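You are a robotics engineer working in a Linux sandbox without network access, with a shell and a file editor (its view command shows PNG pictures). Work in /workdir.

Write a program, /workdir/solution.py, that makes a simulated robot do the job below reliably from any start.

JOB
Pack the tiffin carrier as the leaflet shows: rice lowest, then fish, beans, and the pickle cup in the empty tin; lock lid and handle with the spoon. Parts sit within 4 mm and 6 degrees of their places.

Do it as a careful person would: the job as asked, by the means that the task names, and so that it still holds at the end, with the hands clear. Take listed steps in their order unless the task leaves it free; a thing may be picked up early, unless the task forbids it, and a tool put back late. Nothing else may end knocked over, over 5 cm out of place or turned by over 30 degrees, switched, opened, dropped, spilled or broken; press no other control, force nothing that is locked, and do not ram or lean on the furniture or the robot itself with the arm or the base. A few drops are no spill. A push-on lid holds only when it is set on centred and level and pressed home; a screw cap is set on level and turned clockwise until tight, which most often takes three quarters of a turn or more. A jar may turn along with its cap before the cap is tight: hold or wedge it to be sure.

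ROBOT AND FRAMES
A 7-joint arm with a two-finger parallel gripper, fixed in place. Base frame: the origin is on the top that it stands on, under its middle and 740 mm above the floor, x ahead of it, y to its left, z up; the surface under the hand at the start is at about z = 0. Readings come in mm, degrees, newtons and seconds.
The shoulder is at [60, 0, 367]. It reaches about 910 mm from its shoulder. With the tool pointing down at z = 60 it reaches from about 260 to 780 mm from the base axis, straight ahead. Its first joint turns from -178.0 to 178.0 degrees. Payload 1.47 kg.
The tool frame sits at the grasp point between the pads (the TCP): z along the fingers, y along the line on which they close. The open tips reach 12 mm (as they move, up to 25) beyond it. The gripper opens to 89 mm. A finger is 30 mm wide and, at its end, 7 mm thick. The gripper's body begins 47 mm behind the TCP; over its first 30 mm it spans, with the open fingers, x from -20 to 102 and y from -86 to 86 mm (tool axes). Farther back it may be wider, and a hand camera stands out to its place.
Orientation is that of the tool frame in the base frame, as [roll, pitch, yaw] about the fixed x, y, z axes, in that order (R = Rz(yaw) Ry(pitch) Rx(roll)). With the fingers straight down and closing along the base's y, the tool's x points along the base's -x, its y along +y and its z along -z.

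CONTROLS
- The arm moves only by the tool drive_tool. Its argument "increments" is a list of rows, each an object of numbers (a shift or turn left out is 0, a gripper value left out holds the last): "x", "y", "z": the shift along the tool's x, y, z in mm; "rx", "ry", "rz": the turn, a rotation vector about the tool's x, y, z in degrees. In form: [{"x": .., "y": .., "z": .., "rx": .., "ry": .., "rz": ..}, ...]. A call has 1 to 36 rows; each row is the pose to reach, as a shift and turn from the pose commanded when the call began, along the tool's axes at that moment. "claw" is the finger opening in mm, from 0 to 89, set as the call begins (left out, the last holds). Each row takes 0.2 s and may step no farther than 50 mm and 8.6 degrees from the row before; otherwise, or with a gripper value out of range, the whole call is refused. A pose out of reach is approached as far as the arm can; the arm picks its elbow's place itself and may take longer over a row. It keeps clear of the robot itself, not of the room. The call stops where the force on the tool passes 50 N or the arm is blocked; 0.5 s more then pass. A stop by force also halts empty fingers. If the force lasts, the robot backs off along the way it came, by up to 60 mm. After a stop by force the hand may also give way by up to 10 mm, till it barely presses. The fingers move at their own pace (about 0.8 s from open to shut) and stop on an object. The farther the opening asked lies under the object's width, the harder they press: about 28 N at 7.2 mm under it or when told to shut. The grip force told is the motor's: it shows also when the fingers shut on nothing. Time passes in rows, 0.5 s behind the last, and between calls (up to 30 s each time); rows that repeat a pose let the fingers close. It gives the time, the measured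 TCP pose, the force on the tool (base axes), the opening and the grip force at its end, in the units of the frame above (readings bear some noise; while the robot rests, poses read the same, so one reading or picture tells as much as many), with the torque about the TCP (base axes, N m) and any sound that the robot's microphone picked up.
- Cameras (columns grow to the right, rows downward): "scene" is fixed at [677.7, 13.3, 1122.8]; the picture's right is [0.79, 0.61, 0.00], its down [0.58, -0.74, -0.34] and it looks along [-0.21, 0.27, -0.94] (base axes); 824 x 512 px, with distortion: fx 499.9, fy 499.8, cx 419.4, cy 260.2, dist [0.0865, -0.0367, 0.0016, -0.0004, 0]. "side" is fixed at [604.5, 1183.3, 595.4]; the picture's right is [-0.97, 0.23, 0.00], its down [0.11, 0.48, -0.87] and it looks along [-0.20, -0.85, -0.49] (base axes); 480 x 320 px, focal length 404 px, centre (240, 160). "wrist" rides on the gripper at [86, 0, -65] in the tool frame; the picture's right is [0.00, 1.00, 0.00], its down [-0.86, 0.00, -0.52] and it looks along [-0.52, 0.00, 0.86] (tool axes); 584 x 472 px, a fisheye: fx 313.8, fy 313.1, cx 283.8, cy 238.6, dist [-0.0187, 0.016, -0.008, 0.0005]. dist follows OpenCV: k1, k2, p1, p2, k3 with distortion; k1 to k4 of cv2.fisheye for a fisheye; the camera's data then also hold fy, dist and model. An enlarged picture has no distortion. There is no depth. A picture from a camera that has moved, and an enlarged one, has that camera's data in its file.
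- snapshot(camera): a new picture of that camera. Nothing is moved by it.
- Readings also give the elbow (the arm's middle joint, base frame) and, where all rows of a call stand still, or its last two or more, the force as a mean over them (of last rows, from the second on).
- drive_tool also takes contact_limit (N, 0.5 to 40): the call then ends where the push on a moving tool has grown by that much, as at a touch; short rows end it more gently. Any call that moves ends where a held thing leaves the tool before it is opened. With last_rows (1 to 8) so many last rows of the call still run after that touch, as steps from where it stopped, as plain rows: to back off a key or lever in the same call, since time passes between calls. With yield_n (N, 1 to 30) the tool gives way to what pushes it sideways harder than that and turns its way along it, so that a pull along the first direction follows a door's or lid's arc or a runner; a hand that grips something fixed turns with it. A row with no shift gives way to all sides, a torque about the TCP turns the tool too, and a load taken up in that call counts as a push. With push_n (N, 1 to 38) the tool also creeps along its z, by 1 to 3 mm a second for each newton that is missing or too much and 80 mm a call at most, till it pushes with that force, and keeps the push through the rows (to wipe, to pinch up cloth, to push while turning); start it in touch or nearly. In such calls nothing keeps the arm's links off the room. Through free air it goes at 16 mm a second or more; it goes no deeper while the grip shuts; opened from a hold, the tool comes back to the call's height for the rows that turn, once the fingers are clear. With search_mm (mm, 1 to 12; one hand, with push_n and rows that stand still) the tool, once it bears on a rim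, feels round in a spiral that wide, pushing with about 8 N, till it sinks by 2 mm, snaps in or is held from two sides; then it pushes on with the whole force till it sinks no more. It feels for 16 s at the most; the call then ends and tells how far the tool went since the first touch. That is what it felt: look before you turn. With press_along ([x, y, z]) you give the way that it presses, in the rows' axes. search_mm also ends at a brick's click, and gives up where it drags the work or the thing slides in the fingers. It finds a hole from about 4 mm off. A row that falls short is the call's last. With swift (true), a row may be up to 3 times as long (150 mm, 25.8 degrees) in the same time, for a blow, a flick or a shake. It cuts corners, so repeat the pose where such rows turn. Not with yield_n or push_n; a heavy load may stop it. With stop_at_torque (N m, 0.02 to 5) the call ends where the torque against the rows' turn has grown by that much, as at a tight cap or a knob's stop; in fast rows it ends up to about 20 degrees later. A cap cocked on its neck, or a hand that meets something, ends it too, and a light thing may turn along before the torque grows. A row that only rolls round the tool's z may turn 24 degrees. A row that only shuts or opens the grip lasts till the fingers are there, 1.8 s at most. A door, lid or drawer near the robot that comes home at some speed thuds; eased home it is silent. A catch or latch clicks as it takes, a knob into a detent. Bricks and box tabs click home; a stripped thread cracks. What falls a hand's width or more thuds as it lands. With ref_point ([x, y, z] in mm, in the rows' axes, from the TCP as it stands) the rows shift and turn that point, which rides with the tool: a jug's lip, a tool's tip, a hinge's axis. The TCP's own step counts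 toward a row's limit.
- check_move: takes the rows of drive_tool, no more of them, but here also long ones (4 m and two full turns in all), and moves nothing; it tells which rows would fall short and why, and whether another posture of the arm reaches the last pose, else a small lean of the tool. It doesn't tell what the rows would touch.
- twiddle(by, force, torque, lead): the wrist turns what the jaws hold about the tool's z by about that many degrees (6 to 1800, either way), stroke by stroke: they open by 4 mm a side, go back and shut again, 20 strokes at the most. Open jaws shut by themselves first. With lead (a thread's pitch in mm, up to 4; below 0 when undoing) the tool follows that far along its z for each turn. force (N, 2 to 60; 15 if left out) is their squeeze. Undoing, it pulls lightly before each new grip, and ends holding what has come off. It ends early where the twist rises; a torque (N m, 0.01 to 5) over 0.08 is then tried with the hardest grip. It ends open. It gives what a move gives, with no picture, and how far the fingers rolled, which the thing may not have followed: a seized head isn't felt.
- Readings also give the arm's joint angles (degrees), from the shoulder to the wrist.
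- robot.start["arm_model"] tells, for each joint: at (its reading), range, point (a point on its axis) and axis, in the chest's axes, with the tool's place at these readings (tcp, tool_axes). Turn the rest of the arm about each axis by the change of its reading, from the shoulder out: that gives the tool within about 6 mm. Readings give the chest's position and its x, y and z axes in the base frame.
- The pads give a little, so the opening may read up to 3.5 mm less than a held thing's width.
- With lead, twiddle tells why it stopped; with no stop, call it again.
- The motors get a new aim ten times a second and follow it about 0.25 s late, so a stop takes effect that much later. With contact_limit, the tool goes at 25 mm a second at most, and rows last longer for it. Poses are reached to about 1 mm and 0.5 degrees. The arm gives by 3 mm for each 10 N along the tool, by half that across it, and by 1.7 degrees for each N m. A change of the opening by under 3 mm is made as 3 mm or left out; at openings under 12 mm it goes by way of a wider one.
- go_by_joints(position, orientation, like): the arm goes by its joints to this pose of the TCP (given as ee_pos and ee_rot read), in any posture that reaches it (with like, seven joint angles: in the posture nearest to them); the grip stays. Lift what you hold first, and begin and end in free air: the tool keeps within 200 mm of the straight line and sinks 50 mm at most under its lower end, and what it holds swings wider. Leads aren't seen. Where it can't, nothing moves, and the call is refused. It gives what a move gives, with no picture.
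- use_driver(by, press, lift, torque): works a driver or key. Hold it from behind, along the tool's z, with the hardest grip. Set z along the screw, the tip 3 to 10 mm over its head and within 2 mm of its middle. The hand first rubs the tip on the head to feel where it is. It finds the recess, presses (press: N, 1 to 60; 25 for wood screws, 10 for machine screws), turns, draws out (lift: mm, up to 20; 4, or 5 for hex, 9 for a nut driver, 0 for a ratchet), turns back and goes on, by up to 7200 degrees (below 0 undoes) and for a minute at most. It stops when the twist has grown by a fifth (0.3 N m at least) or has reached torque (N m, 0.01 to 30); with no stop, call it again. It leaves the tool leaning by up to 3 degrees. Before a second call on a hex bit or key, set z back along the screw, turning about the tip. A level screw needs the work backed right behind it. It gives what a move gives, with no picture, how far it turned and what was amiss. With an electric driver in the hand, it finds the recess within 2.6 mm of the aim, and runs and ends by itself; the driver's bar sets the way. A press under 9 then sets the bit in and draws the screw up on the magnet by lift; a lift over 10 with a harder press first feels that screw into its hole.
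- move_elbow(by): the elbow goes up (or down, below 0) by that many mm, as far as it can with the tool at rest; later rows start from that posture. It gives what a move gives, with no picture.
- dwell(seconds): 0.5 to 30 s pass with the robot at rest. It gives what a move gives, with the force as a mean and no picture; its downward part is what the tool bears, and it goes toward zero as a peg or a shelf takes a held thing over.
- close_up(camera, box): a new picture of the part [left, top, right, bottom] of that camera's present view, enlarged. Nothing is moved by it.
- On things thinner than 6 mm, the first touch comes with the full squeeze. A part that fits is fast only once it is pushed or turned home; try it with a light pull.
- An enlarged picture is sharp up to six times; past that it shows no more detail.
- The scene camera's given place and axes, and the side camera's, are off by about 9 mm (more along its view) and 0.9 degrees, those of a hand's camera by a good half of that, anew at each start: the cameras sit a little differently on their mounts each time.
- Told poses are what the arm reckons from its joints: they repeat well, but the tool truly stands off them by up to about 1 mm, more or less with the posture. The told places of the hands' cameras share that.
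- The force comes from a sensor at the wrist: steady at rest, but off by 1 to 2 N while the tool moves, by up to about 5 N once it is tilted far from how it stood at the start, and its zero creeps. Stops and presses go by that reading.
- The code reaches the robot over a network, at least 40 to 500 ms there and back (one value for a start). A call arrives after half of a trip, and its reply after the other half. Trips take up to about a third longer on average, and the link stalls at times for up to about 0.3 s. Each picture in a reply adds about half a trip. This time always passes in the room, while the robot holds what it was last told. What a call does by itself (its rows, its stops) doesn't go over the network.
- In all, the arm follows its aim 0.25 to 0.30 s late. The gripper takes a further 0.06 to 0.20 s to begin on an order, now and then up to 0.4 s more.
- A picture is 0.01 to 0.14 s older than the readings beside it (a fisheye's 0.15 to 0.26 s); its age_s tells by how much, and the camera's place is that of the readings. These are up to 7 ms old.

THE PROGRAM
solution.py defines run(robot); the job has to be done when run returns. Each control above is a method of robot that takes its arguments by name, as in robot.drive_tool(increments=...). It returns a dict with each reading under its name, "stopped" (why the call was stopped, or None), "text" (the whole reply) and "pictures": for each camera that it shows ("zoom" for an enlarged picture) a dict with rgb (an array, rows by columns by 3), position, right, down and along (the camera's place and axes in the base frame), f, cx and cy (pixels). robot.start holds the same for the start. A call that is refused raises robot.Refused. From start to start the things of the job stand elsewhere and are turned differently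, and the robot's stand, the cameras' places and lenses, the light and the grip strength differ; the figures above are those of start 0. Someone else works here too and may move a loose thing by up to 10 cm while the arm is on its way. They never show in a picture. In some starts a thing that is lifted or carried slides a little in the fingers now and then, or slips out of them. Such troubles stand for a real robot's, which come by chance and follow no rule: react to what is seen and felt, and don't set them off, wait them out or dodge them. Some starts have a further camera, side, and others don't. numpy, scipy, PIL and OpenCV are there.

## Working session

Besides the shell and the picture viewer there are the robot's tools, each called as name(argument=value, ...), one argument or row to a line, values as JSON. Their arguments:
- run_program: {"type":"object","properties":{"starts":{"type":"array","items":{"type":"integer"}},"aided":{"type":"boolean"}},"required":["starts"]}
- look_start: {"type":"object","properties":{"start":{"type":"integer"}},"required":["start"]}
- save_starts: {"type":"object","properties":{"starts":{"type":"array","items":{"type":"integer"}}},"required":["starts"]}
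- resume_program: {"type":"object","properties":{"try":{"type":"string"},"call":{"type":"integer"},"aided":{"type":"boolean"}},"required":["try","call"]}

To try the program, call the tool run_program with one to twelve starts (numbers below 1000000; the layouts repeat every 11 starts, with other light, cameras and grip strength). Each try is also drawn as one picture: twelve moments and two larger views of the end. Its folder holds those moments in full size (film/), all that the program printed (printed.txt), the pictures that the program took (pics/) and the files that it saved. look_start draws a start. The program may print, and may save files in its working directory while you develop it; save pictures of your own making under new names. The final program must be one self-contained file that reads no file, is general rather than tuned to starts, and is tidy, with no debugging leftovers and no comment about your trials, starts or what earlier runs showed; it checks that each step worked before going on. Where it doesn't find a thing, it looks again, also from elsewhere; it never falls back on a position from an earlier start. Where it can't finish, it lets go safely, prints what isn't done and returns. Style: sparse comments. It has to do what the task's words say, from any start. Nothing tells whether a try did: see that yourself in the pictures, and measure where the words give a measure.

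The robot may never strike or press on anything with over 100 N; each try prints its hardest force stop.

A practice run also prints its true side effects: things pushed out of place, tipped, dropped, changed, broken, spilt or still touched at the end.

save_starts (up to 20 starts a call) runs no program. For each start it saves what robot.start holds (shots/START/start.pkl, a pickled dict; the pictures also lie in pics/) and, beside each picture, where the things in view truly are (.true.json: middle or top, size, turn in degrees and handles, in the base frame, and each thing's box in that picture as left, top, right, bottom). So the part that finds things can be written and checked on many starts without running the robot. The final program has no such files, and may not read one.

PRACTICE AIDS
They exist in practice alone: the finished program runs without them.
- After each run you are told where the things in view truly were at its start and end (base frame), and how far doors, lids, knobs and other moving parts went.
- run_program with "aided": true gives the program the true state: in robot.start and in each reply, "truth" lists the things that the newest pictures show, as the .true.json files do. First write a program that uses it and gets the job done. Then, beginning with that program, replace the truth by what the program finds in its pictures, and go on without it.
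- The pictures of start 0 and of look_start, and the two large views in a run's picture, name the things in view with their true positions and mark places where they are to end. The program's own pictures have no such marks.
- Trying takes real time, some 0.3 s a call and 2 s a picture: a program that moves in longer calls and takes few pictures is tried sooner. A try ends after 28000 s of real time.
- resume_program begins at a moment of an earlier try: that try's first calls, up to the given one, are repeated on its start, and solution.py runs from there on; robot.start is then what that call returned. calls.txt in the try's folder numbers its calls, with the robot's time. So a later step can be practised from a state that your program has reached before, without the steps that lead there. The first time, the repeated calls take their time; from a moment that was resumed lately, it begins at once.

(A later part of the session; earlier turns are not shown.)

run_program(
  starts=[0],
  aided=true,
)

```text
start 0: the program ran to its end; ended at 278 s after 106 calls; force stops 0; side effects: none; picture: runs/011_start0/film.png
truly, at the start (base frame, mm): carrier frame middle [347.0, 258.0, 106.0], turned -38.0 degrees; rice tin middle [556.0, 8.0, 23.0], turned 59.0 degrees; chilli fish tin middle [497.0, 540.0, 23.0], turned -136.0 degrees; bean tin middle [283.0, 82.0, 23.0], turned 65.0 degrees; empty tin middle [268.0, 480.0, 23.0], turned -59.0 degrees; pickle cup middle [407.0, 66.0, 15.0], turned -23.0 degrees; carrier lid middle [266.0, -117.0, 13.0], turned 79.0 degrees; carrying handle middle [263.0, 713.0, 30.0], turned 42.0 degrees; locking spoon middle [519.0, 228.0, 19.0], turned 80.0 degrees; spoon rest middle [517.0, 216.0, 10.0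], turned 80.0 degrees
truly, at the end (base frame, mm): carrier frame middle [347.0, 258.0, 106.0], turned -38.0 degrees; rice tin middle [347.0, 259.0, 27.0], turned -39.0 degrees; chilli fish tin middle [497.0, 540.0, 23.0], turned -136.0 degrees; bean tin middle [283.0, 82.0, 23.0], turned 65.0 degrees; empty tin middle [268.0, 480.0, 23.0], turned -59.0 degrees; pickle cup middle [407.0, 66.0, 15.0], turned -23.0 degrees; carrier lid middle [266.0, -117.0, 13.0], turned 79.0 degrees; carrying handle middle [263.0, 713.0, 30.0], turned 42.0 degrees; locking spoon middle [519.0, 228.0, 19.0], turned 80.0 degrees; spoon rest middle [517.0, 216.0, 10.0], turned 80.0 degrees; leaflet middle [63.0, 481.0, 133.0], turned 87.0 degrees
its place.
[64 184] search v26 fisheye rice 0.68
[65 184] measure rice v27 0.56 [346.7 260.1  -0.1 141.7] ([347.0, 259.0], 4.0, -39.0, 0)
[65 184] take rice polar [ 43.2 434.   54.  -81.6   0.    0. ]
[68 193] measure rice v28 0.47 [347.6 260.2   1.3 140.6] ([347.0, 259.0], 4.0, -39.0, 0)
[72 201]   ! drive_tool stopped in row 13: the force on the tool changed by as much as was asked; the commanded pose now lies on the row's line, as far along as the tool got [] [378.2, 296.7, 56.6] F [-0.2, -0.2, 0.6] w 26.0 q [ 49.  27.  -5. 135.   7.  18.  78.]
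Trouble: the fingers met something at the rice.
[75 209] search v29 fisheye rice 0.68
[76 209] measure rice v30 0.55 [346.6 260.    0.  141.7] ([347.0, 259.0], 4.0, -39.0, 0)
[76 209] take rice polar [ 43.2 433.8  54.  -81.6  -0.    0. ]
[79 218] measure rice v31 0.45 [345.2 257.7   0.6 142.9] ([347.0, 259.0], 4.0, -39.0, 0)
[83 226]   ! drive_tool stopped in row 13: the force on the tool changed by as much as was asked; the commanded pose now lies on the row's line, as far along as the tool got [] [373.5, 296.9, 56.5] F [0.1, -0.2, 0.4] w 26.0 q [ 52.  27.  -8. 136.  11.  18.  73.]
Trouble: the fingers met something at the rice.
[86 234] search v32 fisheye rice 0.69
[87 234] measure rice v33 0.57 [346.8 260.2  -0.  141.6] ([347.0, 259.0], 4.0, -39.0, 0)
[87 234] take rice polar [ 43.2 434.1  54.  -81.6   0.    0. ]
[90 243] measure rice v34 0.47 [347.3 260.5   1.4 140.5] ([347.0, 259.0], 4.0, -39.0, 0)
[94 251]   ! drive_tool stopped in row 13: the force on the tool changed by as much as was asked; the commanded pose now lies on the row's line, as far along as the tool got [] [377.7, 297.0, 56.9] F [-0.2, -0.1, 0.9] w 26.0 q [ 49.  27.  -5. 135.   8.  18.  77.]
Trouble: the fingers met something at the rice.
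[97 259] search v35 fisheye rice 0.68
[98 259] measure rice v36 0.56 [347.2 260.3  -0.2 141.7] ([347.0, 259.0], 4.0, -39.0, 0)
[98 259] take rice polar [ 43.2 434.4  54.  -81.5   0.    0. ]
[101 268] measure rice v37 0.46 [347.4 260.    2.  141.2] ([347.0, 259.0], 4.0, -39.0, 0)
[105 276]   ! drive_tool stopped in row 13: the force on the tool changed by as much as was asked; the commanded pose now lies on the row's line, as far along as the tool got [] [377.5, 297.1, 56.6] F [-0.1, -0.1, 0.4] w 26.0 q [ 47.  27.  -4. 135.   5.  18.  78.]
Trouble: the fingers met something at the rice.
Not done (the fingers met something at the rice): rice, fish, beans, empty, cup, lid, handle, spoon
[106 278] real time 222
```

```bash
cd /workdir; ls; ls src dev runs; wc -l src/*; cat runs/011_start0/printed.txt | head -80
```

```text
dev
pics
runs
shots
solution.py
src
start0
dev:
build.py
bundle.py
cal.py
col.py
dbg.py
ex1.py
ex2.py
ex3.py
ex4.py
ex5.py
ex_base.py
he5.npy
lay.py
meas.py
mont.py
r1.py
r2.py
r3.py
sol.py
t_coarse.py
t_fit.py
t_l4.py
t_plan.py
t_plate.py
tv.py

runs:
002_start1
003_start3
004_start3
005_start3
006_start10
007_start3
008_start4
011_start0

src:
a_geom.py
b_shapes.py
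c_view.py
d_fit.py
e_plan.py
f_arm.py
g_job.py
   95 src/a_geom.py
   99 src/b_shapes.py
  103 src/c_view.py
   87 src/d_fit.py
  133 src/e_plan.py
  100 src/f_arm.py
  476 src/g_job.py
 1093 total
[3 9]    go_by_joints [  2. -21.  19. 135.  10.  45.  -8.]
[5 9] search v2 fisheye frame 0.62 rice 0.69 fish 0.59 beans 0.79 empty 0.47 cup 0.92 lid 0.53 handle 0.43 spoon 0.94 leaflet 0.06
[5 9] search v3 radial frame 0.45 rice 0.80 fish 0.64 beans 0.82 empty 0.54 cup 0.91 lid 0.82 handle 0.71 spoon 0.91 leaflet 0.20
[7 29]    go_by_joints [ 42. -21.  19. 134.  10.  45.  -7.]
[9 29] search v4 fisheye frame 0.75 rice 0.47 fish 0.45 beans 0.58 empty 0.54 cup 0.26 lid 0.33 handle 0.85 spoon 0.45 leaflet 0.34
[9 29] search v5 radial frame 0.54 rice 0.79 fish 0.64 beans 0.83 empty 0.50 cup 0.91 lid 0.82 handle 0.70 spoon 0.90 leaflet 0.55
[12 49] search v6 fisheye frame 0.47 rice 0.77 fish 0.39 beans 0.82 empty 0.38 cup 0.95 lid 0.82 handle 0.33 spoon 0.89 leaflet 0.05
[12 49] search v7 radial frame 0.52 rice 0.77 fish 0.63 beans 0.59 empty 0.52 cup 0.28 lid 0.38 handle 0.69 spoon 0.90 leaflet 0.73
[15 68] search v8 fisheye frame 0.85 rice 0.58 fish 0.55 beans 0.82 empty 0.68 cup 0.62 lid 0.43 handle 0.89 spoon 0.88 leaflet 0.20
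[15 68] search v9 radial frame 0.53 rice 0.79 fish 0.63 beans 0.82 empty 0.38 cup 0.92 lid 0.82 handle 0.70 spoon 0.91 leaflet 0.25
[15 68] survey {'frame': ([350.0, 260.0], 0), 'spoon': ([522.0, 228.0], 80), 'cup': ([410.0, 64.0], 0), 'lid': ([270.0, -120.0], 0), 'beans': ([282.0, 80.0], 0), 'rice': ([562.0, 8.0], 0), 'handle': ([262.0, 716.0], 40), 'fish': ([498.0, 548.0], 0), 'empty': ([270.0, 484.0], 0), 'leaflet': ([58.0, 480.0], 84)}
[17 87] search v10 fisheye frame 0.79
[18 87] measure frame v11 0.61 [351.4 258.2   1.3 142.9] ([347.0, 258.0], 0.0, -38.0, 0)
[27 107] calib [ 1.3  3.6  3.5  2.5 -1.6  3.6] [347.9 258.2   0.  142.4]
[29 113] search v16 fisheye rice 0.74
[30 113] measure rice v17 0.79 [557.2   8.    0.3  59.7] ([556.0, 8.0], 0.0, 59.0, 0)
[30 113] take rice polar [  4.  457.4  54.   55.7   0.    0. ]
[33 120] measure rice v18 0.72 [557.1   8.8   0.5  59.7] ([556.0, 8.0], 0.0, 59.0, 0)
[40 132] grasp rice v19 d=1.1 off [ 0.4 -0.2 -0.4  0.4 -0.7  0.3] at [556.2   8.9  19.5  59.4   0.5   0.6] ([556.0, 9.0], 19.0, 60.0, 0) F [ 0.   0.  -2.3] w 5.6
[42 139] measure frame v20 0.60 [347.2 258.4  -0.2 142.6] ([347.0, 258.0], 0.0, -38.0, 0)
[43 139] grasp rice v21 d=8.8 off [ 0.6 -1.1  4.9  1.9  1.1 -0.3] at [282.  251.3 259.1 -36.7  -2.1   1.6] ([279.0, 251.0], 256.0, -37.0, 1) F [ 0.   0.  -2.3] w 5.6
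[47 146] grasp rice v22 d=3.2 off [-0.3 -0.2  7.5  0.7  0.3 -0.4] at [344.9 257.9 219.3 -37.2   0.6  -0.8] ([345.0, 258.0], 218.0, -38.0, 1) F [ 0.2  0.1 -2.4] w 5.6
[51 150] grasp rice v23 d=0.4 off [-0.2 -0.1  7.9  0.6  0.4 -0.4] at [347.  258.  221.7 -37.2  -0.1   0.2] ([346.0, 258.0], 221.0, -38.0, 1) F [-0.1  0.2 -2.5] w 5.6
[57 170]   ! drive_tool stopped in row 10: the force on the tool changed by as much as was asked; the commanded pose now lies on the row's line, as far along as the tool got [] [376.2, 296.2, 64.8] F [-0.2, 0.0, -2.3] w 5.6 q [ 38.  25.   5. 135.  -4.  20.  84.]
[57 170] let go rice [  0.5  -0.4   2.9 179.7   0.1   0.1] F [-0.2  0.  -2.3] q [ 38.  25.   5. 135.  -4.  20.  84.]
[61 179] measure frame v24 0.69 [347.7 258.4   0.1 142.5] ([347.0, 258.0], 0.0, -38.0, 0)
[62 179] seat v25 [-0.1  0.2 -4.  -0.1 -0.2 -0.8]
Trouble: the rice does not sit at its place.
[64 184] search v26 fisheye rice 0.68
[65 184] measure rice v27 0.56 [346.7 260.1  -0.1 141.7] ([347.0, 259.0], 4.0, -39.0, 0)
[65 184] take rice polar [ 43.2 434.   54.  -81.6   0.    0. ]
[68 193] measure rice v28 0.47 [347.6 260.2   1.3 140.6] ([347.0, 259.0], 4.0, -39.0, 0)
[72 201]   ! drive_tool stopped in row 13: the force on the tool changed by as much as was asked; the commanded pose now lies on the row's line, as far along as the tool got [] [378.2, 296.7, 56.6] F [-0.2, -0.2, 0.6] w 26.0 q [ 49.  27.  -5. 135.   7.  18.  78.]
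Trouble: the fingers met something at the rice.
[75 209] search v29 fisheye rice 0.68
[76 209] measure rice v30 0.55 [346.6 260.    0.  141.7] ([347.0, 259.0], 4.0, -39.0, 0)
[76 209] take rice polar [ 43.2 433.8  54.  -81.6  -0.    0. ]
[79 218] measure rice v31 0.45 [345.2 257.7   0.6 142.9] ([347.0, 259.0], 4.0, -39.0, 0)
[83 226]   ! drive_tool stopped in row 13: the force on the tool changed by as much as was asked; the commanded pose now lies on the row's line, as far along as the tool got [] [373.5, 296.9, 56.5] F [0.1, -0.2, 0.4] w 26.0 q [ 52.  27.  -8. 136.  11.  18.  73.]
Trouble: the fingers met something at the rice.
[86 234] search v32 fisheye rice 0.69
[87 234] measure rice v33 0.57 [346.8 260.2  -0.  141.6] ([347.0, 259.0], 4.0, -39.0, 0)
[87 234] take rice polar [ 43.2 434.1  54.  -81.6   0.    0. ]
[90 243] measure rice v34 0.47 [347.3 260.5   1.4 140.5] ([347.0, 259.0], 4.0, -39.0, 0)
[94 251]   ! drive_tool stopped in row 13: the force on the tool changed by as much as was asked; the commanded pose now lies on the row's line, as far along as the tool got [] [377.7, 297.0, 56.9] F [-0.2, -0.1, 0.9] w 26.0 q [ 49.  27.  -5. 135.   8.  18.  77.]
Trouble: the fingers met something at the rice.
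[97 259] search v35 fisheye rice 0.68
[98 259] measure rice v36 0.56 [347.2 260.3  -0.2 141.7] ([347.0, 259.0], 4.0, -39.0, 0)
[98 259] take rice polar [ 43.2 434.4  54.  -81.5   0.    0. ]
[101 268] measure rice v37 0.46 [347.4 260.    2.  141.2] ([347.0, 259.0], 4.0, -39.0, 0)
[105 276]   ! drive_tool stopped in row 13: the force on the tool changed by as much as was asked; the commanded pose now lies on the row's line, as far along as the tool got [] [377.5, 297.1, 56.6] F [-0.1, -0.1, 0.4] w 26.0 q [ 47.  27.  -4. 135.   5.  18.  78.]
Trouble: the fingers met something at the rice.
Not done (the fingers met something at the rice): rice, fish, beans, empty, cup, lid, handle, spoon
[106 278] real time 222
```

```bash
cd /workdir; cat src/a_geom.py src/b_shapes.py src/c_view.py src/d_fit.py
```

```text
"""Packs the tiffin carrier: rice, fish, beans, empty tin, pickle cup, lid, handle, spoon.

Lengths are in mm and angles in degrees. Poses are 4x4 matrices. A thing's own frame has
its origin under its middle and its x axis along its ears, uprights or length.
"""
from collections import namedtuple
from functools import cached_property
from itertools import product

import cv2
import numpy as np
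from numpy.linalg import inv, norm
from scipy.optimize import least_squares
from scipy.spatial.transform import Rotation

RANDOM = np.random.default_rng(0)


class Trouble(Exception):
    """A step did not work and has to be begun again."""


# ------------------------------------------------------------------ poses and solids

def pose(x=0.0, y=0.0, z=0.0, yaw=0.0, pitch=0.0, roll=0.0):
    T = np.eye(4)
    T[:3, :3] = Rotation.from_euler('ZYX', [yaw, pitch, roll], degrees=True).as_matrix()
    T[:3, 3] = x, y, z
    return T


def twist(v):
    T = pose(*v[:3])
    T[:3, :3] = Rotation.from_rotvec(v[3:], degrees=True).as_matrix()
    return T


def untwist(T):
    return np.r_[T[:3, 3], Rotation.from_matrix(T[:3, :3]).as_rotvec(degrees=True)]


def apart(A, B):
    """Distance and angle between two poses."""
    v = untwist(inv(A) @ B)
    return norm(v[:3]), norm(v[3:])


def apply(T, points):
    return np.asarray(points, float) @ np.swapaxes(T[..., :3, :3], -1, -2) + T[..., None, :3, 3]


def heading(T):
    return np.degrees(np.arctan2(T[1, 0], T[0, 0]))


def wrap(angle, period=360):
    return (angle + period / 2) % period - period / 2


Solid = namedtuple('Solid', 'at half corner')


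def box(x, y, z, corner=0.0, at=np.eye(4)):
    spans = np.array([x, y, z], float)
    return Solid(at @ pose(*spans.mean(1)), np.ptp(spans, axis=1) / 2, corner)


def drum(r, z, at=np.eye(4)):
    return box((-r, r), (-r, r), z, r, at)


def moved(solids, T):
    return [s._replace(at=T @ s.at) for s in solids]


def circle(r, z, n=72, ry=None, x=0.0):
    a = np.linspace(0, 2 * np.pi, n + 1)
    return np.c_[x + r * np.cos(a), (ry or r) * np.sin(a), np.full(n + 1, z)]


def hull(solid):
    """Points on the top and bottom of a solid."""
    if solid.corner == solid.half[0]:
        return apply(solid.at, np.vstack([circle(solid.corner, z * solid.half[2], 12) for z in (-1, 1)]))
    return apply(solid.at, solid.half * list(product(np.linspace(-1, 1, 5), (-1, 0, 1), (-1, 1))))


def gap(solid, points):
    """Signed distance of points from a box with rounded corners."""
    q = np.abs((points - solid.at[:3, 3]) @ solid.at[:3, :3]) - solid.half

    def join(a, b):
        return np.hypot(np.maximum(a, 0), np.maximum(b, 0)) + np.minimum(np.maximum(a, b), 0)
    return join(join(q[..., 0] + solid.corner, q[..., 1] + solid.corner) - solid.corner, q[..., 2])


# ------------------------------------------------------------------ the things

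def level(corners, z):
    return np.c_[corners, np.full(len(corners), z)]


def outline(path, bright=1, offset=0.0, step=2.0):
    """Edge samples (point, tangent, offset, bright); the surface lies left of the path."""
    path, rows = np.asarray(path, float), []
    for a, b in zip(path, path[1:]):
        n = max(1, round(norm(b - a) / step))
        rows += [[*(a + (b - a) * (i + 0.5) / n), *(b - a) / norm(b - a), offset, bright] for i in range(n)]
    return np.array(rows)


def wire(path, radius, bright=1):
    return np.vstack([outline(path, bright, radius, 4), outline(path[::-1], bright, radius, 4)])


def shifted(edges, T):
    return np.c_[apply(T, edges[:, :3]), edges[:, 3:6] @ T[:3, :3].T, edges[:, 6:]]


def both_ends(*edges):
    edges = np.vstack(edges)
    return np.vstack([edges, shifted(edges, pose(yaw=180))])


def ears(z, start=(49.5, 50), outer=(61.2, 13.4), inner=(58.2, 10.5)):
    def bow(x0, x, y):
        return level([(x0, -y), (x, -y), (x, y), (x0, y)], z)
    return both_ends(outline(bow(start[0], *outer), step=1.5), outline(bow(start[1], *inner)[::-1], step=1.5))


def uprights():
    edges = [outline(level([(53.3, -3), (56.1, -3), (56.1, 3), (53.3, 3), (53.3, -3)], 211.3), step=1)]
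    for x, s in product((53.3, 56.1), (-1, 1)):
        edges.append(outline([(x, 9 * s, 10), (x, 9 * s, 170)], 0, step=8))
        edges.append(outline([(x, 9 * s, 170), (x, 9 * s, 201), (x, 3 * s, 211.3)], 0))
        edges.append(outline([(x, 0, 190.4), (x, 6 * s, 190.4), (x, 6 * s, 197.2), (x, 0, 197.2)], 0))
    return both_ends(*edges)


def band(r0, r1):
    return np.vstack([circle(r, 0, 48)[1:, :2] for r in np.linspace(r0, r1, 5)])


def field(x, y, mirror=False):
    points = np.array(list(product(np.linspace(*x, 25), np.linspace(*y, 5))))
    return np.vstack([points, -points]) if mirror else points


def tin(*patches):
    return Shape(np.vstack([wire(circle(48.65, 43.9), 1.4), ears(38.3)]),
                 [drum(50, (0, 44)), box((-61, 61), (-13, 13), (30, 37.5))],
                 [*patches, ('table', 45, band(54, 62))])


def sheet(z):
    return -95 + 148 * z / 265


# edges: for exact fits; solids: for clearance and hiding; patches: colours for the rough search.
Shape = namedtuple('Shape', 'edges solids patches turns', defaults=[(0,)])
SPOON_SIDE = [(49, 4.6), (-85.5, 4.6), (-93.2, 1.9)]
SHAPES = {
    'frame': Shape(np.vstack([outline(circle(59.9, 4.8), step=5), uprights()]),
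                   [drum(60, (0, 3)), *(box((x - 1.4, x + 1.4), (-9, 9), (0, 204)) for x in (-54.7, 54.7))],
                   [('pale', 4, band(5, 45)), ('pale', 4, band(52, 57)), ('table', 4, band(64, 72))]),
    'rice': tin(('pale', 45, band(5, 44)), ('busy', 35, band(3, 25))),
    'fish': tin(('red', 45, band(5, 42))),
    'beans': tin(('green', 45, band(5, 42))),
    'empty': tin(('pale', 45, band(28, 46)), ('plain', 35, band(2, 20))),
    'cup': Shape(wire(circle(22.9, 29, 48), 1.1), [drum(24, (0, 29))],
                 [('red', 30, band(2, 17)), ('table', 30, band(28, 36))]),
    'lid': Shape(np.vstack([outline(circle(50.1, 10), step=4), ears(10.3)]),
                 [drum(50, (0, 9)), box((-61, 61), (-13, 13), (4, 9.5)), drum(9, (9, 25))],
                 [('pale', 10, band(18, 46)), ('dark', 22, band(1, 5)), ('table', 10, band(54, 62))]),
    'handle': Shape(ears(11.6, (0, 0), (61, 13.1), (58.2, 10.8)),
                    [box((-61, 61), (-13, 13), (0, 11)), box((-33, 33), (-8.5, 8.5), (43.5, 60.5))],
                    [('dark', 55, field((-28, 28), (-3, 3))), ('table', 12, field((-55, 55), (26, 34), True)),
                     ('busy', 12, field((45, 60), (-12, 12), True)), ('table', 12, field((68, 76), (-12, 12), True))],
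                    range(0, 180, 8)),
    'spoon': Shape(np.vstack([outline(circle(22.6, 8, 48, 15.1, 72.4)),
                              outline(level(SPOON_SIDE + [(x, -y) for x, y in SPOON_SIDE[::-1]], 7.5))]),
                   [box((-94, 50), (-4.5, 4.5), (5, 7)), box((50, 94), (-15, 15), (0, 7), 15)],
                   [('pale', 8, field((58, 86), (-7, 7))), ('pale', 8, field((-88, 48), (-1.5, 1.5))),
                    ('unpale', 8, field((-45, 45), (10, 16), True)), ('table', 8, field((-90, 90), (26, 32), True))],
                   range(0, 360, 4)),
    'leaflet': Shape(None, [box((-215, 215), (-8, 8), (0, 308), at=pose(y=-95, roll=-29.2)),
                            box((-215, 215), (-40, 4), (0, 268), at=pose(y=97, roll=9.4))],
                     [*((colour, z, field((-200, 200), (sheet(z) - 3, sheet(z) + 3)))
                        for colour, z in (('pale', 10), ('print', 70), ('print', 150), ('pale', 255))),
                      ('table', 0, field((-200, 200), (-115, -105))),
                      *(('unpale', 60, field((s * 220, s * 235), (sheet(60) - 25, sheet(60) + 25))) for s in (-1, 1))],
                     range(0, 360, 4)),
}


# ------------------------------------------------------------------ pictures

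UNSEEN = 0.4


def soft(x, width):
    return 0.5 + 0.5 * np.tanh(x / width)


def blur(image, sigma):
    return cv2.GaussianBlur(image, (0, 0), sigma)


def sample(image, uv, outside=0.0):
    uv = np.clip(uv, -9, 9999).astype(np.float32)
    return cv2.remap(image, uv[..., 0], uv[..., 1], cv2.INTER_LINEAR, borderValue=outside)


class View:
    """A picture with its camera, and the solids that stand in the way of it."""

    def __init__(self, picture, correction=np.eye(4), blockers=()):
        self.picture, self.blockers = picture, list(blockers)
        self.told = pose(*picture['position'])
        self.told[:3, :3] = Rotation.from_matrix(np.c_[picture['right'], picture['down'], picture['along']]).as_matrix()
        self.camera = self.told @ correction
        self.size = np.array(picture['rgb'].shape[1::-1])

    def project(self, points, camera=None):
        p, camera = self.picture, self.camera if camera is None else camera
        X = (points - camera[:3, 3]) @ camera[:3, :3]
        xy = X[..., :2] / np.maximum(X[..., 2:], 1e-3)
        r, k = np.maximum(norm(xy, axis=-1, keepdims=True), 1e-9), p.get('dist')
        if k is not None and p.get('model') == 'fisheye':
            a = np.arctan(r)
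            xy = xy / r * a * np.polyval([*k[3::-1], 1], a * a)
        elif k is not None:
            xy = xy * np.polyval([k[1], k[0], 1], np.minimum(r, 1.3) ** 2)
        return xy * [p['f'], p.get('fy', p['f'])] + [p['cx'], p['cy']]

    def sees(self, points, solids=()):
        uv = self.project(points)
        ray = self.camera[:3, 3] - points
        length = norm(ray, axis=1, keepdims=True)
        trail = points[:, None] + (ray / length)[:, None] * np.geomspace(1.5, length, 48, axis=1)
        clear = ((uv > 4) & (uv < self.size - 5)).all(1)
        for solid in [*solids, *self.blockers]:
            clear &= gap(solid, trail).min(1) > -0.7
        return clear

    @cached_property
    def log(self):
        return np.log(blur(self.picture['rgb'].astype(np.float32), 0.8) + 8)

    @cached_property
    def colours(self):
        """How well each pixel matches each colour; the table sets white balance and exposure."""
        red, light, blue = np.moveaxis(self.log, 2, 0)
        green, warm = light - (red + blue) / 2, (red - blue) / 2
        table = (green > 0.14) & (np.abs(warm) < 0.2)
        if table.any():
            warm, light = warm - np.median(warm[table]), light - np.median(light[table])
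        detail = blur(np.abs(light - blur(light, 2)), 2)
        noise = np.median(detail[table]) if table.any() else 0.0
        grey = soft(0.12 - green, 0.04) * soft(0.26 - warm, 0.06)
        maps = dict(table=soft(green - 0.11, 0.04) * soft(0.14 - warm, 0.05),
                    pale=grey * soft(light + 0.3, 0.12),
                    dark=soft(0.16 - green, 0.06) * soft(0.3 - warm, 0.08) * soft(-0.3 - light, 0.15),
                    red=soft(warm - 0.5, 0.12) * soft(0.25 - green, 0.1),
                    green=soft(green - 0.18, 0.08) * soft(warm - 0.13, 0.05),
                    busy=soft(detail - noise - 0.012, 0.012))
        maps.update(unpale=1 - maps['pale'], plain=1 - maps['busy'],
                    print=maps['pale'] * np.minimum(1, 2.5 * blur(maps['busy'], 8)))
        hidden = np.zeros(light.shape, np.uint8)
        for solid in self.blockers:
            uv = np.clip(self.project(hull(solid)), -2000, 2000).astype(np.int32)
            cv2.fillConvexPoly(hidden, cv2.convexHull(uv), 1)
        return {name: np.where(hidden, UNSEEN, image).astype(np.float32) for name, image in maps.items()}

    def search(self, patches, yaws, z0=0.0, cell=4):
        """The few best places for a pattern of colour patches, as (score, pose)."""
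        x, y = np.meshgrid(np.arange(-250, 1000, cell), np.arange(-900, 1000, cell))
        plans = [sample(self.colours[colour], self.project(np.dstack([x, y, np.full(x.shape, z0 + z)])), UNSEEN)
                 for colour, z, _ in patches]
        best, turn = np.zeros(x.shape, np.float32), np.zeros(x.shape)
        for yaw in yaws:
            score = 1.0
            for plan, (_, _, points) in zip(plans, patches):
                cells = np.rint(points @ pose(yaw=yaw)[:2, :2].T / cell).astype(int)
                n = np.abs(cells).max()
                kernel = np.zeros((2 * n + 1, 2 * n + 1), np.float32)
                np.add.at(kernel, (cells[:, 1] + n, cells[:, 0] + n), 1 / len(cells))
                score = score * cv2.filter2D(plan, -1, kernel)
            turn[score > best] = yaw
            best = np.maximum(best, score)
        found = []
        for _ in range(4):
            i = np.unravel_index(best.argmax(), best.shape)
            found.append((float(best[i]), pose(x[i], y[i], z0, turn[i])))
            best[np.hypot(x - x[i], y - y[i]) < 60] = 0
        return found


# ------------------------------------------------------------------ exact fits to edges

Fit = namedtuple('Fit', 'pose support edges pixels')
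FLAT = np.array([1, 1, 0, 0, 0, 1.0])


def trace(view, edges):
    """Pixel, outward normal and pixels per mm of edge samples given in the base frame."""
    uv = view.project(edges[:, :3])
    along = view.project(edges[:, :3] + 0.1 * edges[:, 3:6]) - uv
    normal = along[:, ::-1] * [-1, 1] / (norm(along, axis=1, keepdims=True) + 1e-9)
    scale = view.picture['f'] / ((edges[:, :3] - view.camera[:3, 3]) @ view.camera[:3, 2])
    return uv + normal * (scale * edges[:, 6])[:, None], normal, scale


def crossings(view, uv, normal, bright, span):
    """Strength and exact place of the edges met along each normal, for steps from -span to span."""
    steps = np.arange(-span - 2, span + 3)
    line = uv[:, None] + steps[:, None] * normal[:, None]
    side = (normal[:, ::-1] * [1, -1])[:, None]
    log = np.mean([sample(view.log, line + k * side, (4, 4, 4)) for k in (-3, -1.5, 0, 1.5, 3)], 0)
    metal = 2 * log.min(2) - 1.2 * log.max(2)
    change = norm(log[:, :-2] - log[:, 2:], axis=2) / np.sqrt(3)
    rise = np.where(bright[:, None] > 0, np.maximum(metal[:, :-2] - metal[:, 2:], 0.25 * change), change)
    a, b, c = rise[:, :-2], rise[:, 1:-1], rise[:, 2:]
    peak = (b > a) & (b >= c)
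    return peak * b ** 2 / (b ** 2 + 0.05 ** 2), steps[2:-2] + peak * (c - a) / (4 * b - 2 * a - 2 * c + 1e-9)


def fit(view, edges, solids, guess, spread, pivot=None):
    """Moves a model from its guessed pose onto the picture's edges.

    spread: how far it may be off along and about the axes of pivot (its own, if none).
    """
    pivot, spread = guess if pivot is None else pivot, np.array(spread, float)
    edges = edges[view.sees(apply(guess, edges[:, :3]), moved(solids, guess))]
    if len(edges) < 25:
        return Fit(guess, 0.0, edges[:0], np.zeros((0, 2)))
    rows, state = np.arange(len(edges)), np.zeros(6)

    def placed(s):
        return pivot @ twist(s * spread) @ inv(pivot) @ guess

    for width in (1, 0.6, 0.35, 0.2, 0.1, 0, 0, 0, 0):
        uv, normal, scale = trace(view, shifted(edges, placed(state)))
        slope = np.stack([((trace(view, shifted(edges, placed(state + 0.01 * e)))[0] - uv) * normal).sum(1) * 100
                          for e in np.eye(6)], 1)
        play = width * np.median(norm(slope, axis=1))
        slack = max(0.3 * play, 0.3 * np.median(scale), 1.0)
        span = int(3 * (play + slack)) + 2
        strength, place = crossings(view, uv, normal, edges[:, 7], span)
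        if width:
            near = np.zeros_like(strength)
            for k in range(-int(2 * slack), int(2 * slack) + 1):
                near = np.maximum(near, np.roll(strength, k, 1) * np.exp(-0.5 * (k / slack) ** 2))
            tries = RANDOM.normal(size=(2500, 6)) * width * (spread > 0)
            tries[0] = 0
            score = near[rows, np.clip(np.rint(tries @ slope.T).astype(int) + span, 0, 2 * span)].mean(1)
            state = state + tries[np.argmax(score - 0.002 * ((state + tries) ** 2).sum(1))]
        else:
            weight = strength * np.exp(-0.5 * (place / slack) ** 2)
            pick = weight.argmax(1)
            weight, miss = weight[rows, pick], place[rows, pick]
            weighted = slope.T * weight / (8 * slack ** 2)
            state = state + np.linalg.solve(weighted @ slope + np.eye(6), weighted @ miss - state)
    good = weight > 0.3
    return Fit(placed(state), weight.mean(), edges[good], (uv + normal * miss[:, None])[good])


def fit_any_turn(view, edges, solids, guess):
    """As fit, for a round thing whose turn is not known."""
    on_circles = np.abs((edges[:, :2] * edges[:, 3:5]).sum(1)) + np.abs(edges[:, 5]) < 1e-6
    centred = fit(view, edges[on_circles], solids, guess, [8, 8, 0, 0, 0, 0]).pose

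    def support(T):
        model = shifted(edges, T)
        model = model[view.sees(model[:, :3], moved(solids, T))]
        if len(model) < 25:
            return 0.0
        uv, normal, scale = trace(view, model)
        span = int(np.median(scale)) + 1
        strength, place = crossings(view, uv, normal, model[:, 7], span)
        return (strength * np.exp(-(place / span) ** 2)).max(1).mean()
    turns = sorted((centred @ pose(yaw=yaw) for yaw in range(0, 180, 3)), key=support)
    return max((fit(view, edges, solids, T, 2 * FLAT) for T in turns[-3:]), key=lambda f: f.support)
```

```bash
cd /workdir; cat src/e_plan.py src/f_arm.py
```

```text
# ------------------------------------------------------------------ room for the arm

SHOULDER = np.array([60, 0, 367.0])
UPPER_ARM, FOREARM = 297.7, 351.2
STAND = [box((-140, 140), (-130, 230), (66, 100)), drum(118, (0, 66)), drum(70, (100, 400), pose(60))]
TABLE = [box((-2000, 2000), (-2000, 2000), (-500, 0))]
BLOCKED = 50.0


def fingertip(opening):
    return np.interp(opening, [30, 48, 60, 89], [25, 23, 21, 12])


def hand_balls(opening):
    """The hand as balls (x, y, z, radius) in the tool frame."""
    tip, y = fingertip(opening), opening / 2
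    pairs = [(8, y + 4, tip - 7, 7), (-8, y + 4, tip - 7, 7), (6, y + 8, tip - 25, 11), (-6, y + 8, tip - 25, 11),
             (0, y + 16, tip - 50, 19), (0, 42 + 0.6 * y, -50, 20), (0, 25, -72, 27), (0, 14, -105, 36)]
    return np.vstack([pairs, np.multiply(pairs, [1, -1, 1, 1]),
                      [(0, 0, -145, 47), (0, 0, -195, 50), (0, 0, -247, 52), (90, 0, -76, 25), (62, 0, -105, 14)]])


def hand_solids(opening):
    tip, y = fingertip(opening), opening / 2
    side = [box((-16, 16), (y - 0.5, y + 9), (tip - 55, tip + 1)), box((-16, 16), (y, y + 17), (tip - 60, tip - 18)),
            box((-16, 16), (y + 5, y + 36), (-70, tip - 42)), box((-16, 16), (y + 5, 64 + 0.6 * y), (-70, -30))]
    return side + moved(side, pose(yaw=180)) + [box((-21, 21), (-52, 52), (-85, -46))]


def unit(v):
    return v / norm(v, axis=-1, keepdims=True)


def arm_shape(tools):
    """Wrist and elbow with the elbow on top, and how far the arm is from stretched, folded and leaning back."""
    z = tools[:, :3, 2]
    flange = tools[:, :3, 3] - 247 * z
    out = unit((flange - SHOULDER) * [1, 1, 0])
    wrist = flange - 76 * unit(out - z * (out * z).sum(1, keepdims=True))
    span = wrist - SHOULDER
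    d = norm(span, axis=1)
    rise = (np.arctan2(span[:, 2], (span * out).sum(1))
            + np.arccos(np.clip((UPPER_ARM ** 2 + d ** 2 - FOREARM ** 2) / (2 * UPPER_ARM * d), -1, 1)))
    elbow = SHOULDER + UPPER_ARM * (out * np.cos(rise)[:, None] + np.outer(np.sin(rise), [0, 0, 1]))
    return wrist, elbow, np.c_[641 - d, d - 142, 200 + UPPER_ARM * np.cos(rise)]


def polar(T):
    """A tool pose as bearing, radius, height, spin of the wrist, pitch and roll."""
    x, y, z = T[:3, 3] - SHOULDER * [1, 1, 0]
    yaw, pitch, roll = Rotation.from_matrix(T[:3, :3]).as_euler('ZYX', degrees=True)
    bearing = np.degrees(np.arctan2(y, x))
    return np.array([bearing, np.hypot(x, y), z, wrap(yaw - bearing), pitch, wrap(roll - 180)])


def from_polar(q):
    q = np.atleast_2d(q)
    a = np.radians(q[:, 0])
    T = np.tile(np.eye(4), (len(q), 1, 1))
    T[:, :3, :3] = Rotation.from_euler('ZYX', np.c_[q[:, 0] + q[:, 3], q[:, 4], q[:, 5] + 180], degrees=True).as_matrix()
    T[:, :3, 3] = np.c_[SHOULDER[0] + q[:, 1] * np.cos(a), q[:, 1] * np.sin(a), q[:, 2]]
    return T


def progress(knots):
    """Way gone at each knot of a polar path; a degree of turn counts as 3 mm or more."""
    step = np.diff(knots, axis=0)
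    shift = norm(np.c_[np.radians(step[:, 0]) * np.maximum(knots[1:, 1], knots[:-1, 1]), step[:, 1:3]], axis=1)
    turn = norm(np.c_[step[:, 0] + step[:, 3], step[:, 4:]], axis=1)
    return np.r_[0, np.cumsum(np.hypot(shift, 3 * turn) + 1e-6)]


def along(knots, ways):
    return from_polar(np.stack([np.interp(ways, progress(knots), column) for column in knots.T], 1))


class Room:
    """Obstacles, each as (solids, clearance wished for), as met by the hand and its load."""

    def __init__(self, obstacles, opening, load=()):
        self.obstacles = [solids for solids, _ in obstacles]
        self.wish = np.array([wish for _, wish in obstacles] + [25, 40, 130], float)
        self.balls = np.vstack([hand_balls(opening), *(np.insert(hull(solid), 3, 1, axis=1) for solid in load)])

    def clearance(self, tools):
        wrist, elbow, limits = arm_shape(tools)
        forearm = wrist[:, None] + (elbow - wrist)[:, None] * np.linspace(0, 0.6, 4)[:, None]
        points = np.hstack([apply(tools, self.balls[:, :3]), forearm])
        radii = np.r_[self.balls[:, 3], [52] * 4]
        return np.c_[np.transpose([np.min([(gap(s, points) - radii).min(1) for s in solids], 0)
                                   for solids in self.obstacles]), limits]

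    def cramp(self, clearance, least):
        return (np.clip(1 - clearance / self.wish, 0, 2) ** 2 + BLOCKED * (clearance < least)).sum(1)

    def cost(self, *tools):
        """How awkward the worst of these tool poses is; BLOCKED or more if it can't be taken."""
        spin = max(abs(polar(T)[3]) for T in tools)
        return self.cramp(self.clearance(np.array(tools)), 2).max() + 0.2 * (spin / 180) ** 2 + (spin / 175) ** 12

    def route(self, start, goal):
        """Polar knots of a short and roomy way between two polar poses."""
        least = np.minimum(self.clearance(from_polar([start, goal])).min(0), 4) - 1.5
        if (self.clearance(from_polar(goal)) < -3).any():
            raise Trouble('the place is out of reach')

        def price(knots, limit):
            length = progress(knots)[-1]
            if length >= limit:
                return np.inf, False
            n = int(length / 14) + 3
            cramp = self.cramp(self.clearance(along(knots, np.linspace(0, length, n))), least)
            return length * (1 + 5 * cramp.mean()), cramp.max() < BLOCKED
        best = np.array([start, (2 * start + goal) / 3, (start + 2 * goal) / 3, goal])
        lowest, free = price(best, np.inf)
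        for i in range(400):
            if free and (i >= 120 or lowest < 1.1 * progress(best[[0, -1]])[-1]):
                return best
            knots = best.copy()
            if i % 200 < 50:
                knots[1:3] = start + (goal - start) * np.sort(RANDOM.random((2, 1)) ** [[2], [0.5]], 0)
                knots[1:3, 2] += RANDOM.uniform(0, 160, 2)
            knots[1:3] += RANDOM.normal(size=(2, 6)) * [8, 60, 50, 10, 0, 0] * RANDOM.random((2, 1))
            knots[1:3, 3] = np.clip(knots[1:3, 3], min(start[3], goal[3], -150), max(start[3], goal[3], 150))
            knots[1:3, 4:] = start[4:] + (goal - start)[4:] * [[0.3], [0.7]]
            cost, clear = price(knots, lowest)
            if cost < lowest:
                best, lowest, free = knots, cost, clear
        if not free:
            raise Trouble('no free way')
        return best


# ------------------------------------------------------------------ the robot

class Arm:
    def __init__(self, robot):
        self.robot = robot
        self.read(robot.start)
        self.lens = View(robot.start['pictures']['wrist'])
        self.mount = inv(self.tool) @ self.lens.told
        self.correction = np.eye(4)

    def read(self, reply):
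        self.tool = pose(*reply['ee_pos'], *reply['ee_rot'][::-1])
        self.opening, self.force = reply['grip_width'], np.array(reply['ft_force'], float)
        self.joints, self.elbow = reply['joint angles'], np.array(reply['elbow'], float)

    def drive(self, path, **options):
        """Runs a row for each pose. False if the robot stopped early."""
        path = list(path)
        while path:
            rows = [untwist(inv(self.tool) @ T) for T in path[:34]]
            rows = rows[:next((i for i, row in enumerate(rows) if norm(row[3:]) > 160), len(rows))]
            aim, path = path[len(rows) - 1], path[len(rows):]
            rows += [] if path else rows[-1:] * 2
            reply = self.robot.drive_tool(
                increments=[dict(zip(('x', 'y', 'z', 'rx', 'ry', 'rz'), row.tolist())) for row in rows], **options)
            self.read(reply)
            if reply['stopped']:
                return False
            shift, turn = apart(self.tool, aim)
            if shift > 9 or turn > 3:
                raise Trouble('the arm fell short')
        return True

    def line(self, goal, step=15, **options):
        shift, turn = apart(self.tool, goal)
        n = int(max(shift / step, turn / min(6, step / 2))) + 1
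        way = untwist(inv(self.tool) @ goal)
        return self.drive([self.tool @ twist(way * (i + 1) / n) for i in range(n)], **options)

    def settle(self, goal, step=15):
        for _ in range(3):
            shift, turn = apart(self.tool, goal)
            if shift < 0.35 and turn < 0.2:
                return
            if not self.line(goal, step):
                raise Trouble('the arm was stopped')

    def travel(self, goal, room):
        start = polar(self.tool)
        start[3] = wrap(start[3] + self.joints[6]) - self.joints[6]
        knots = room.route(start, polar(goal))
        length = progress(knots)[-1]
        ways, speed = [0], 0
        while ways[-1] < length:
            speed = min(speed + 6, 24, 4 + np.sqrt(8 * (length - ways[-1])))
            ways.append(ways[-1] + speed)
        path = along(knots, ways[1:])
        for leg in np.array_split(path, len(path) // 30 + 1):
            if not self.drive(leg):
                raise Trouble('the arm was stopped')
            self.raise_elbow()

    def raise_elbow(self):
        if arm_shape(self.tool[None])[1][0, 2] - self.elbow[2] > 15 and abs(self.joints[6]) < 150:
            self.read(self.robot.move_elbow(by=300))

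    def untangle(self):
        """Back to the plain posture; only for an empty hand in free air."""
        bearing, _, _, spin, _, _ = polar(self.tool)
        if abs(self.joints[2]) > 25 or abs(self.joints[4]) > 60:
            turn = Rotation.from_matrix(self.tool[:3, :3]).as_euler('xyz', degrees=True)
            self.read(self.robot.go_by_joints(position=self.tool[:3, 3].tolist(), orientation=turn.tolist(),
                                              like=[float(bearing), 0, 0, 110, 0, 70, float(-spin)]))

    def grip(self, opening):
        self.read(self.robot.drive_tool(increments=[{}] * 4, claw=float(opening)))

    def preview(self, tool, blockers=()):
        """The hand camera's view from this tool pose, to judge what it would show."""
        view = View(self.lens.picture, blockers=moved([*hand_solids(self.opening), *blockers], tool))
        view.camera = tool @ self.mount @ self.correction
        return view

    def scene(self):
        return View(self.robot.snapshot(camera='scene')['pictures']['scene'])

    def snapshot(self, blockers=()):
        picture = self.robot.snapshot(camera='wrist')['pictures']['wrist']
        return View(picture, self.correction, self.preview(self.tool, blockers).blockers)

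    def close_up(self, points, margin, blockers=()):
        """An enlarged picture of these points from the hand camera, with margin mm around them."""
        view = self.preview(self.tool, blockers)
        uv = view.project(np.vstack([points + step for step in margin * np.vstack([np.eye(3), -np.eye(3)])]))
        low, high = np.clip(uv.min(0), 0, view.size - 60), np.clip(uv.max(0), 0, view.size)
        corners = [*map(int, low), *map(int, np.maximum(high, low + 60))]
        picture = self.robot.close_up(camera='wrist', box=corners)['pictures']['zoom']
        return View(picture, self.correction, view.blockers)
```

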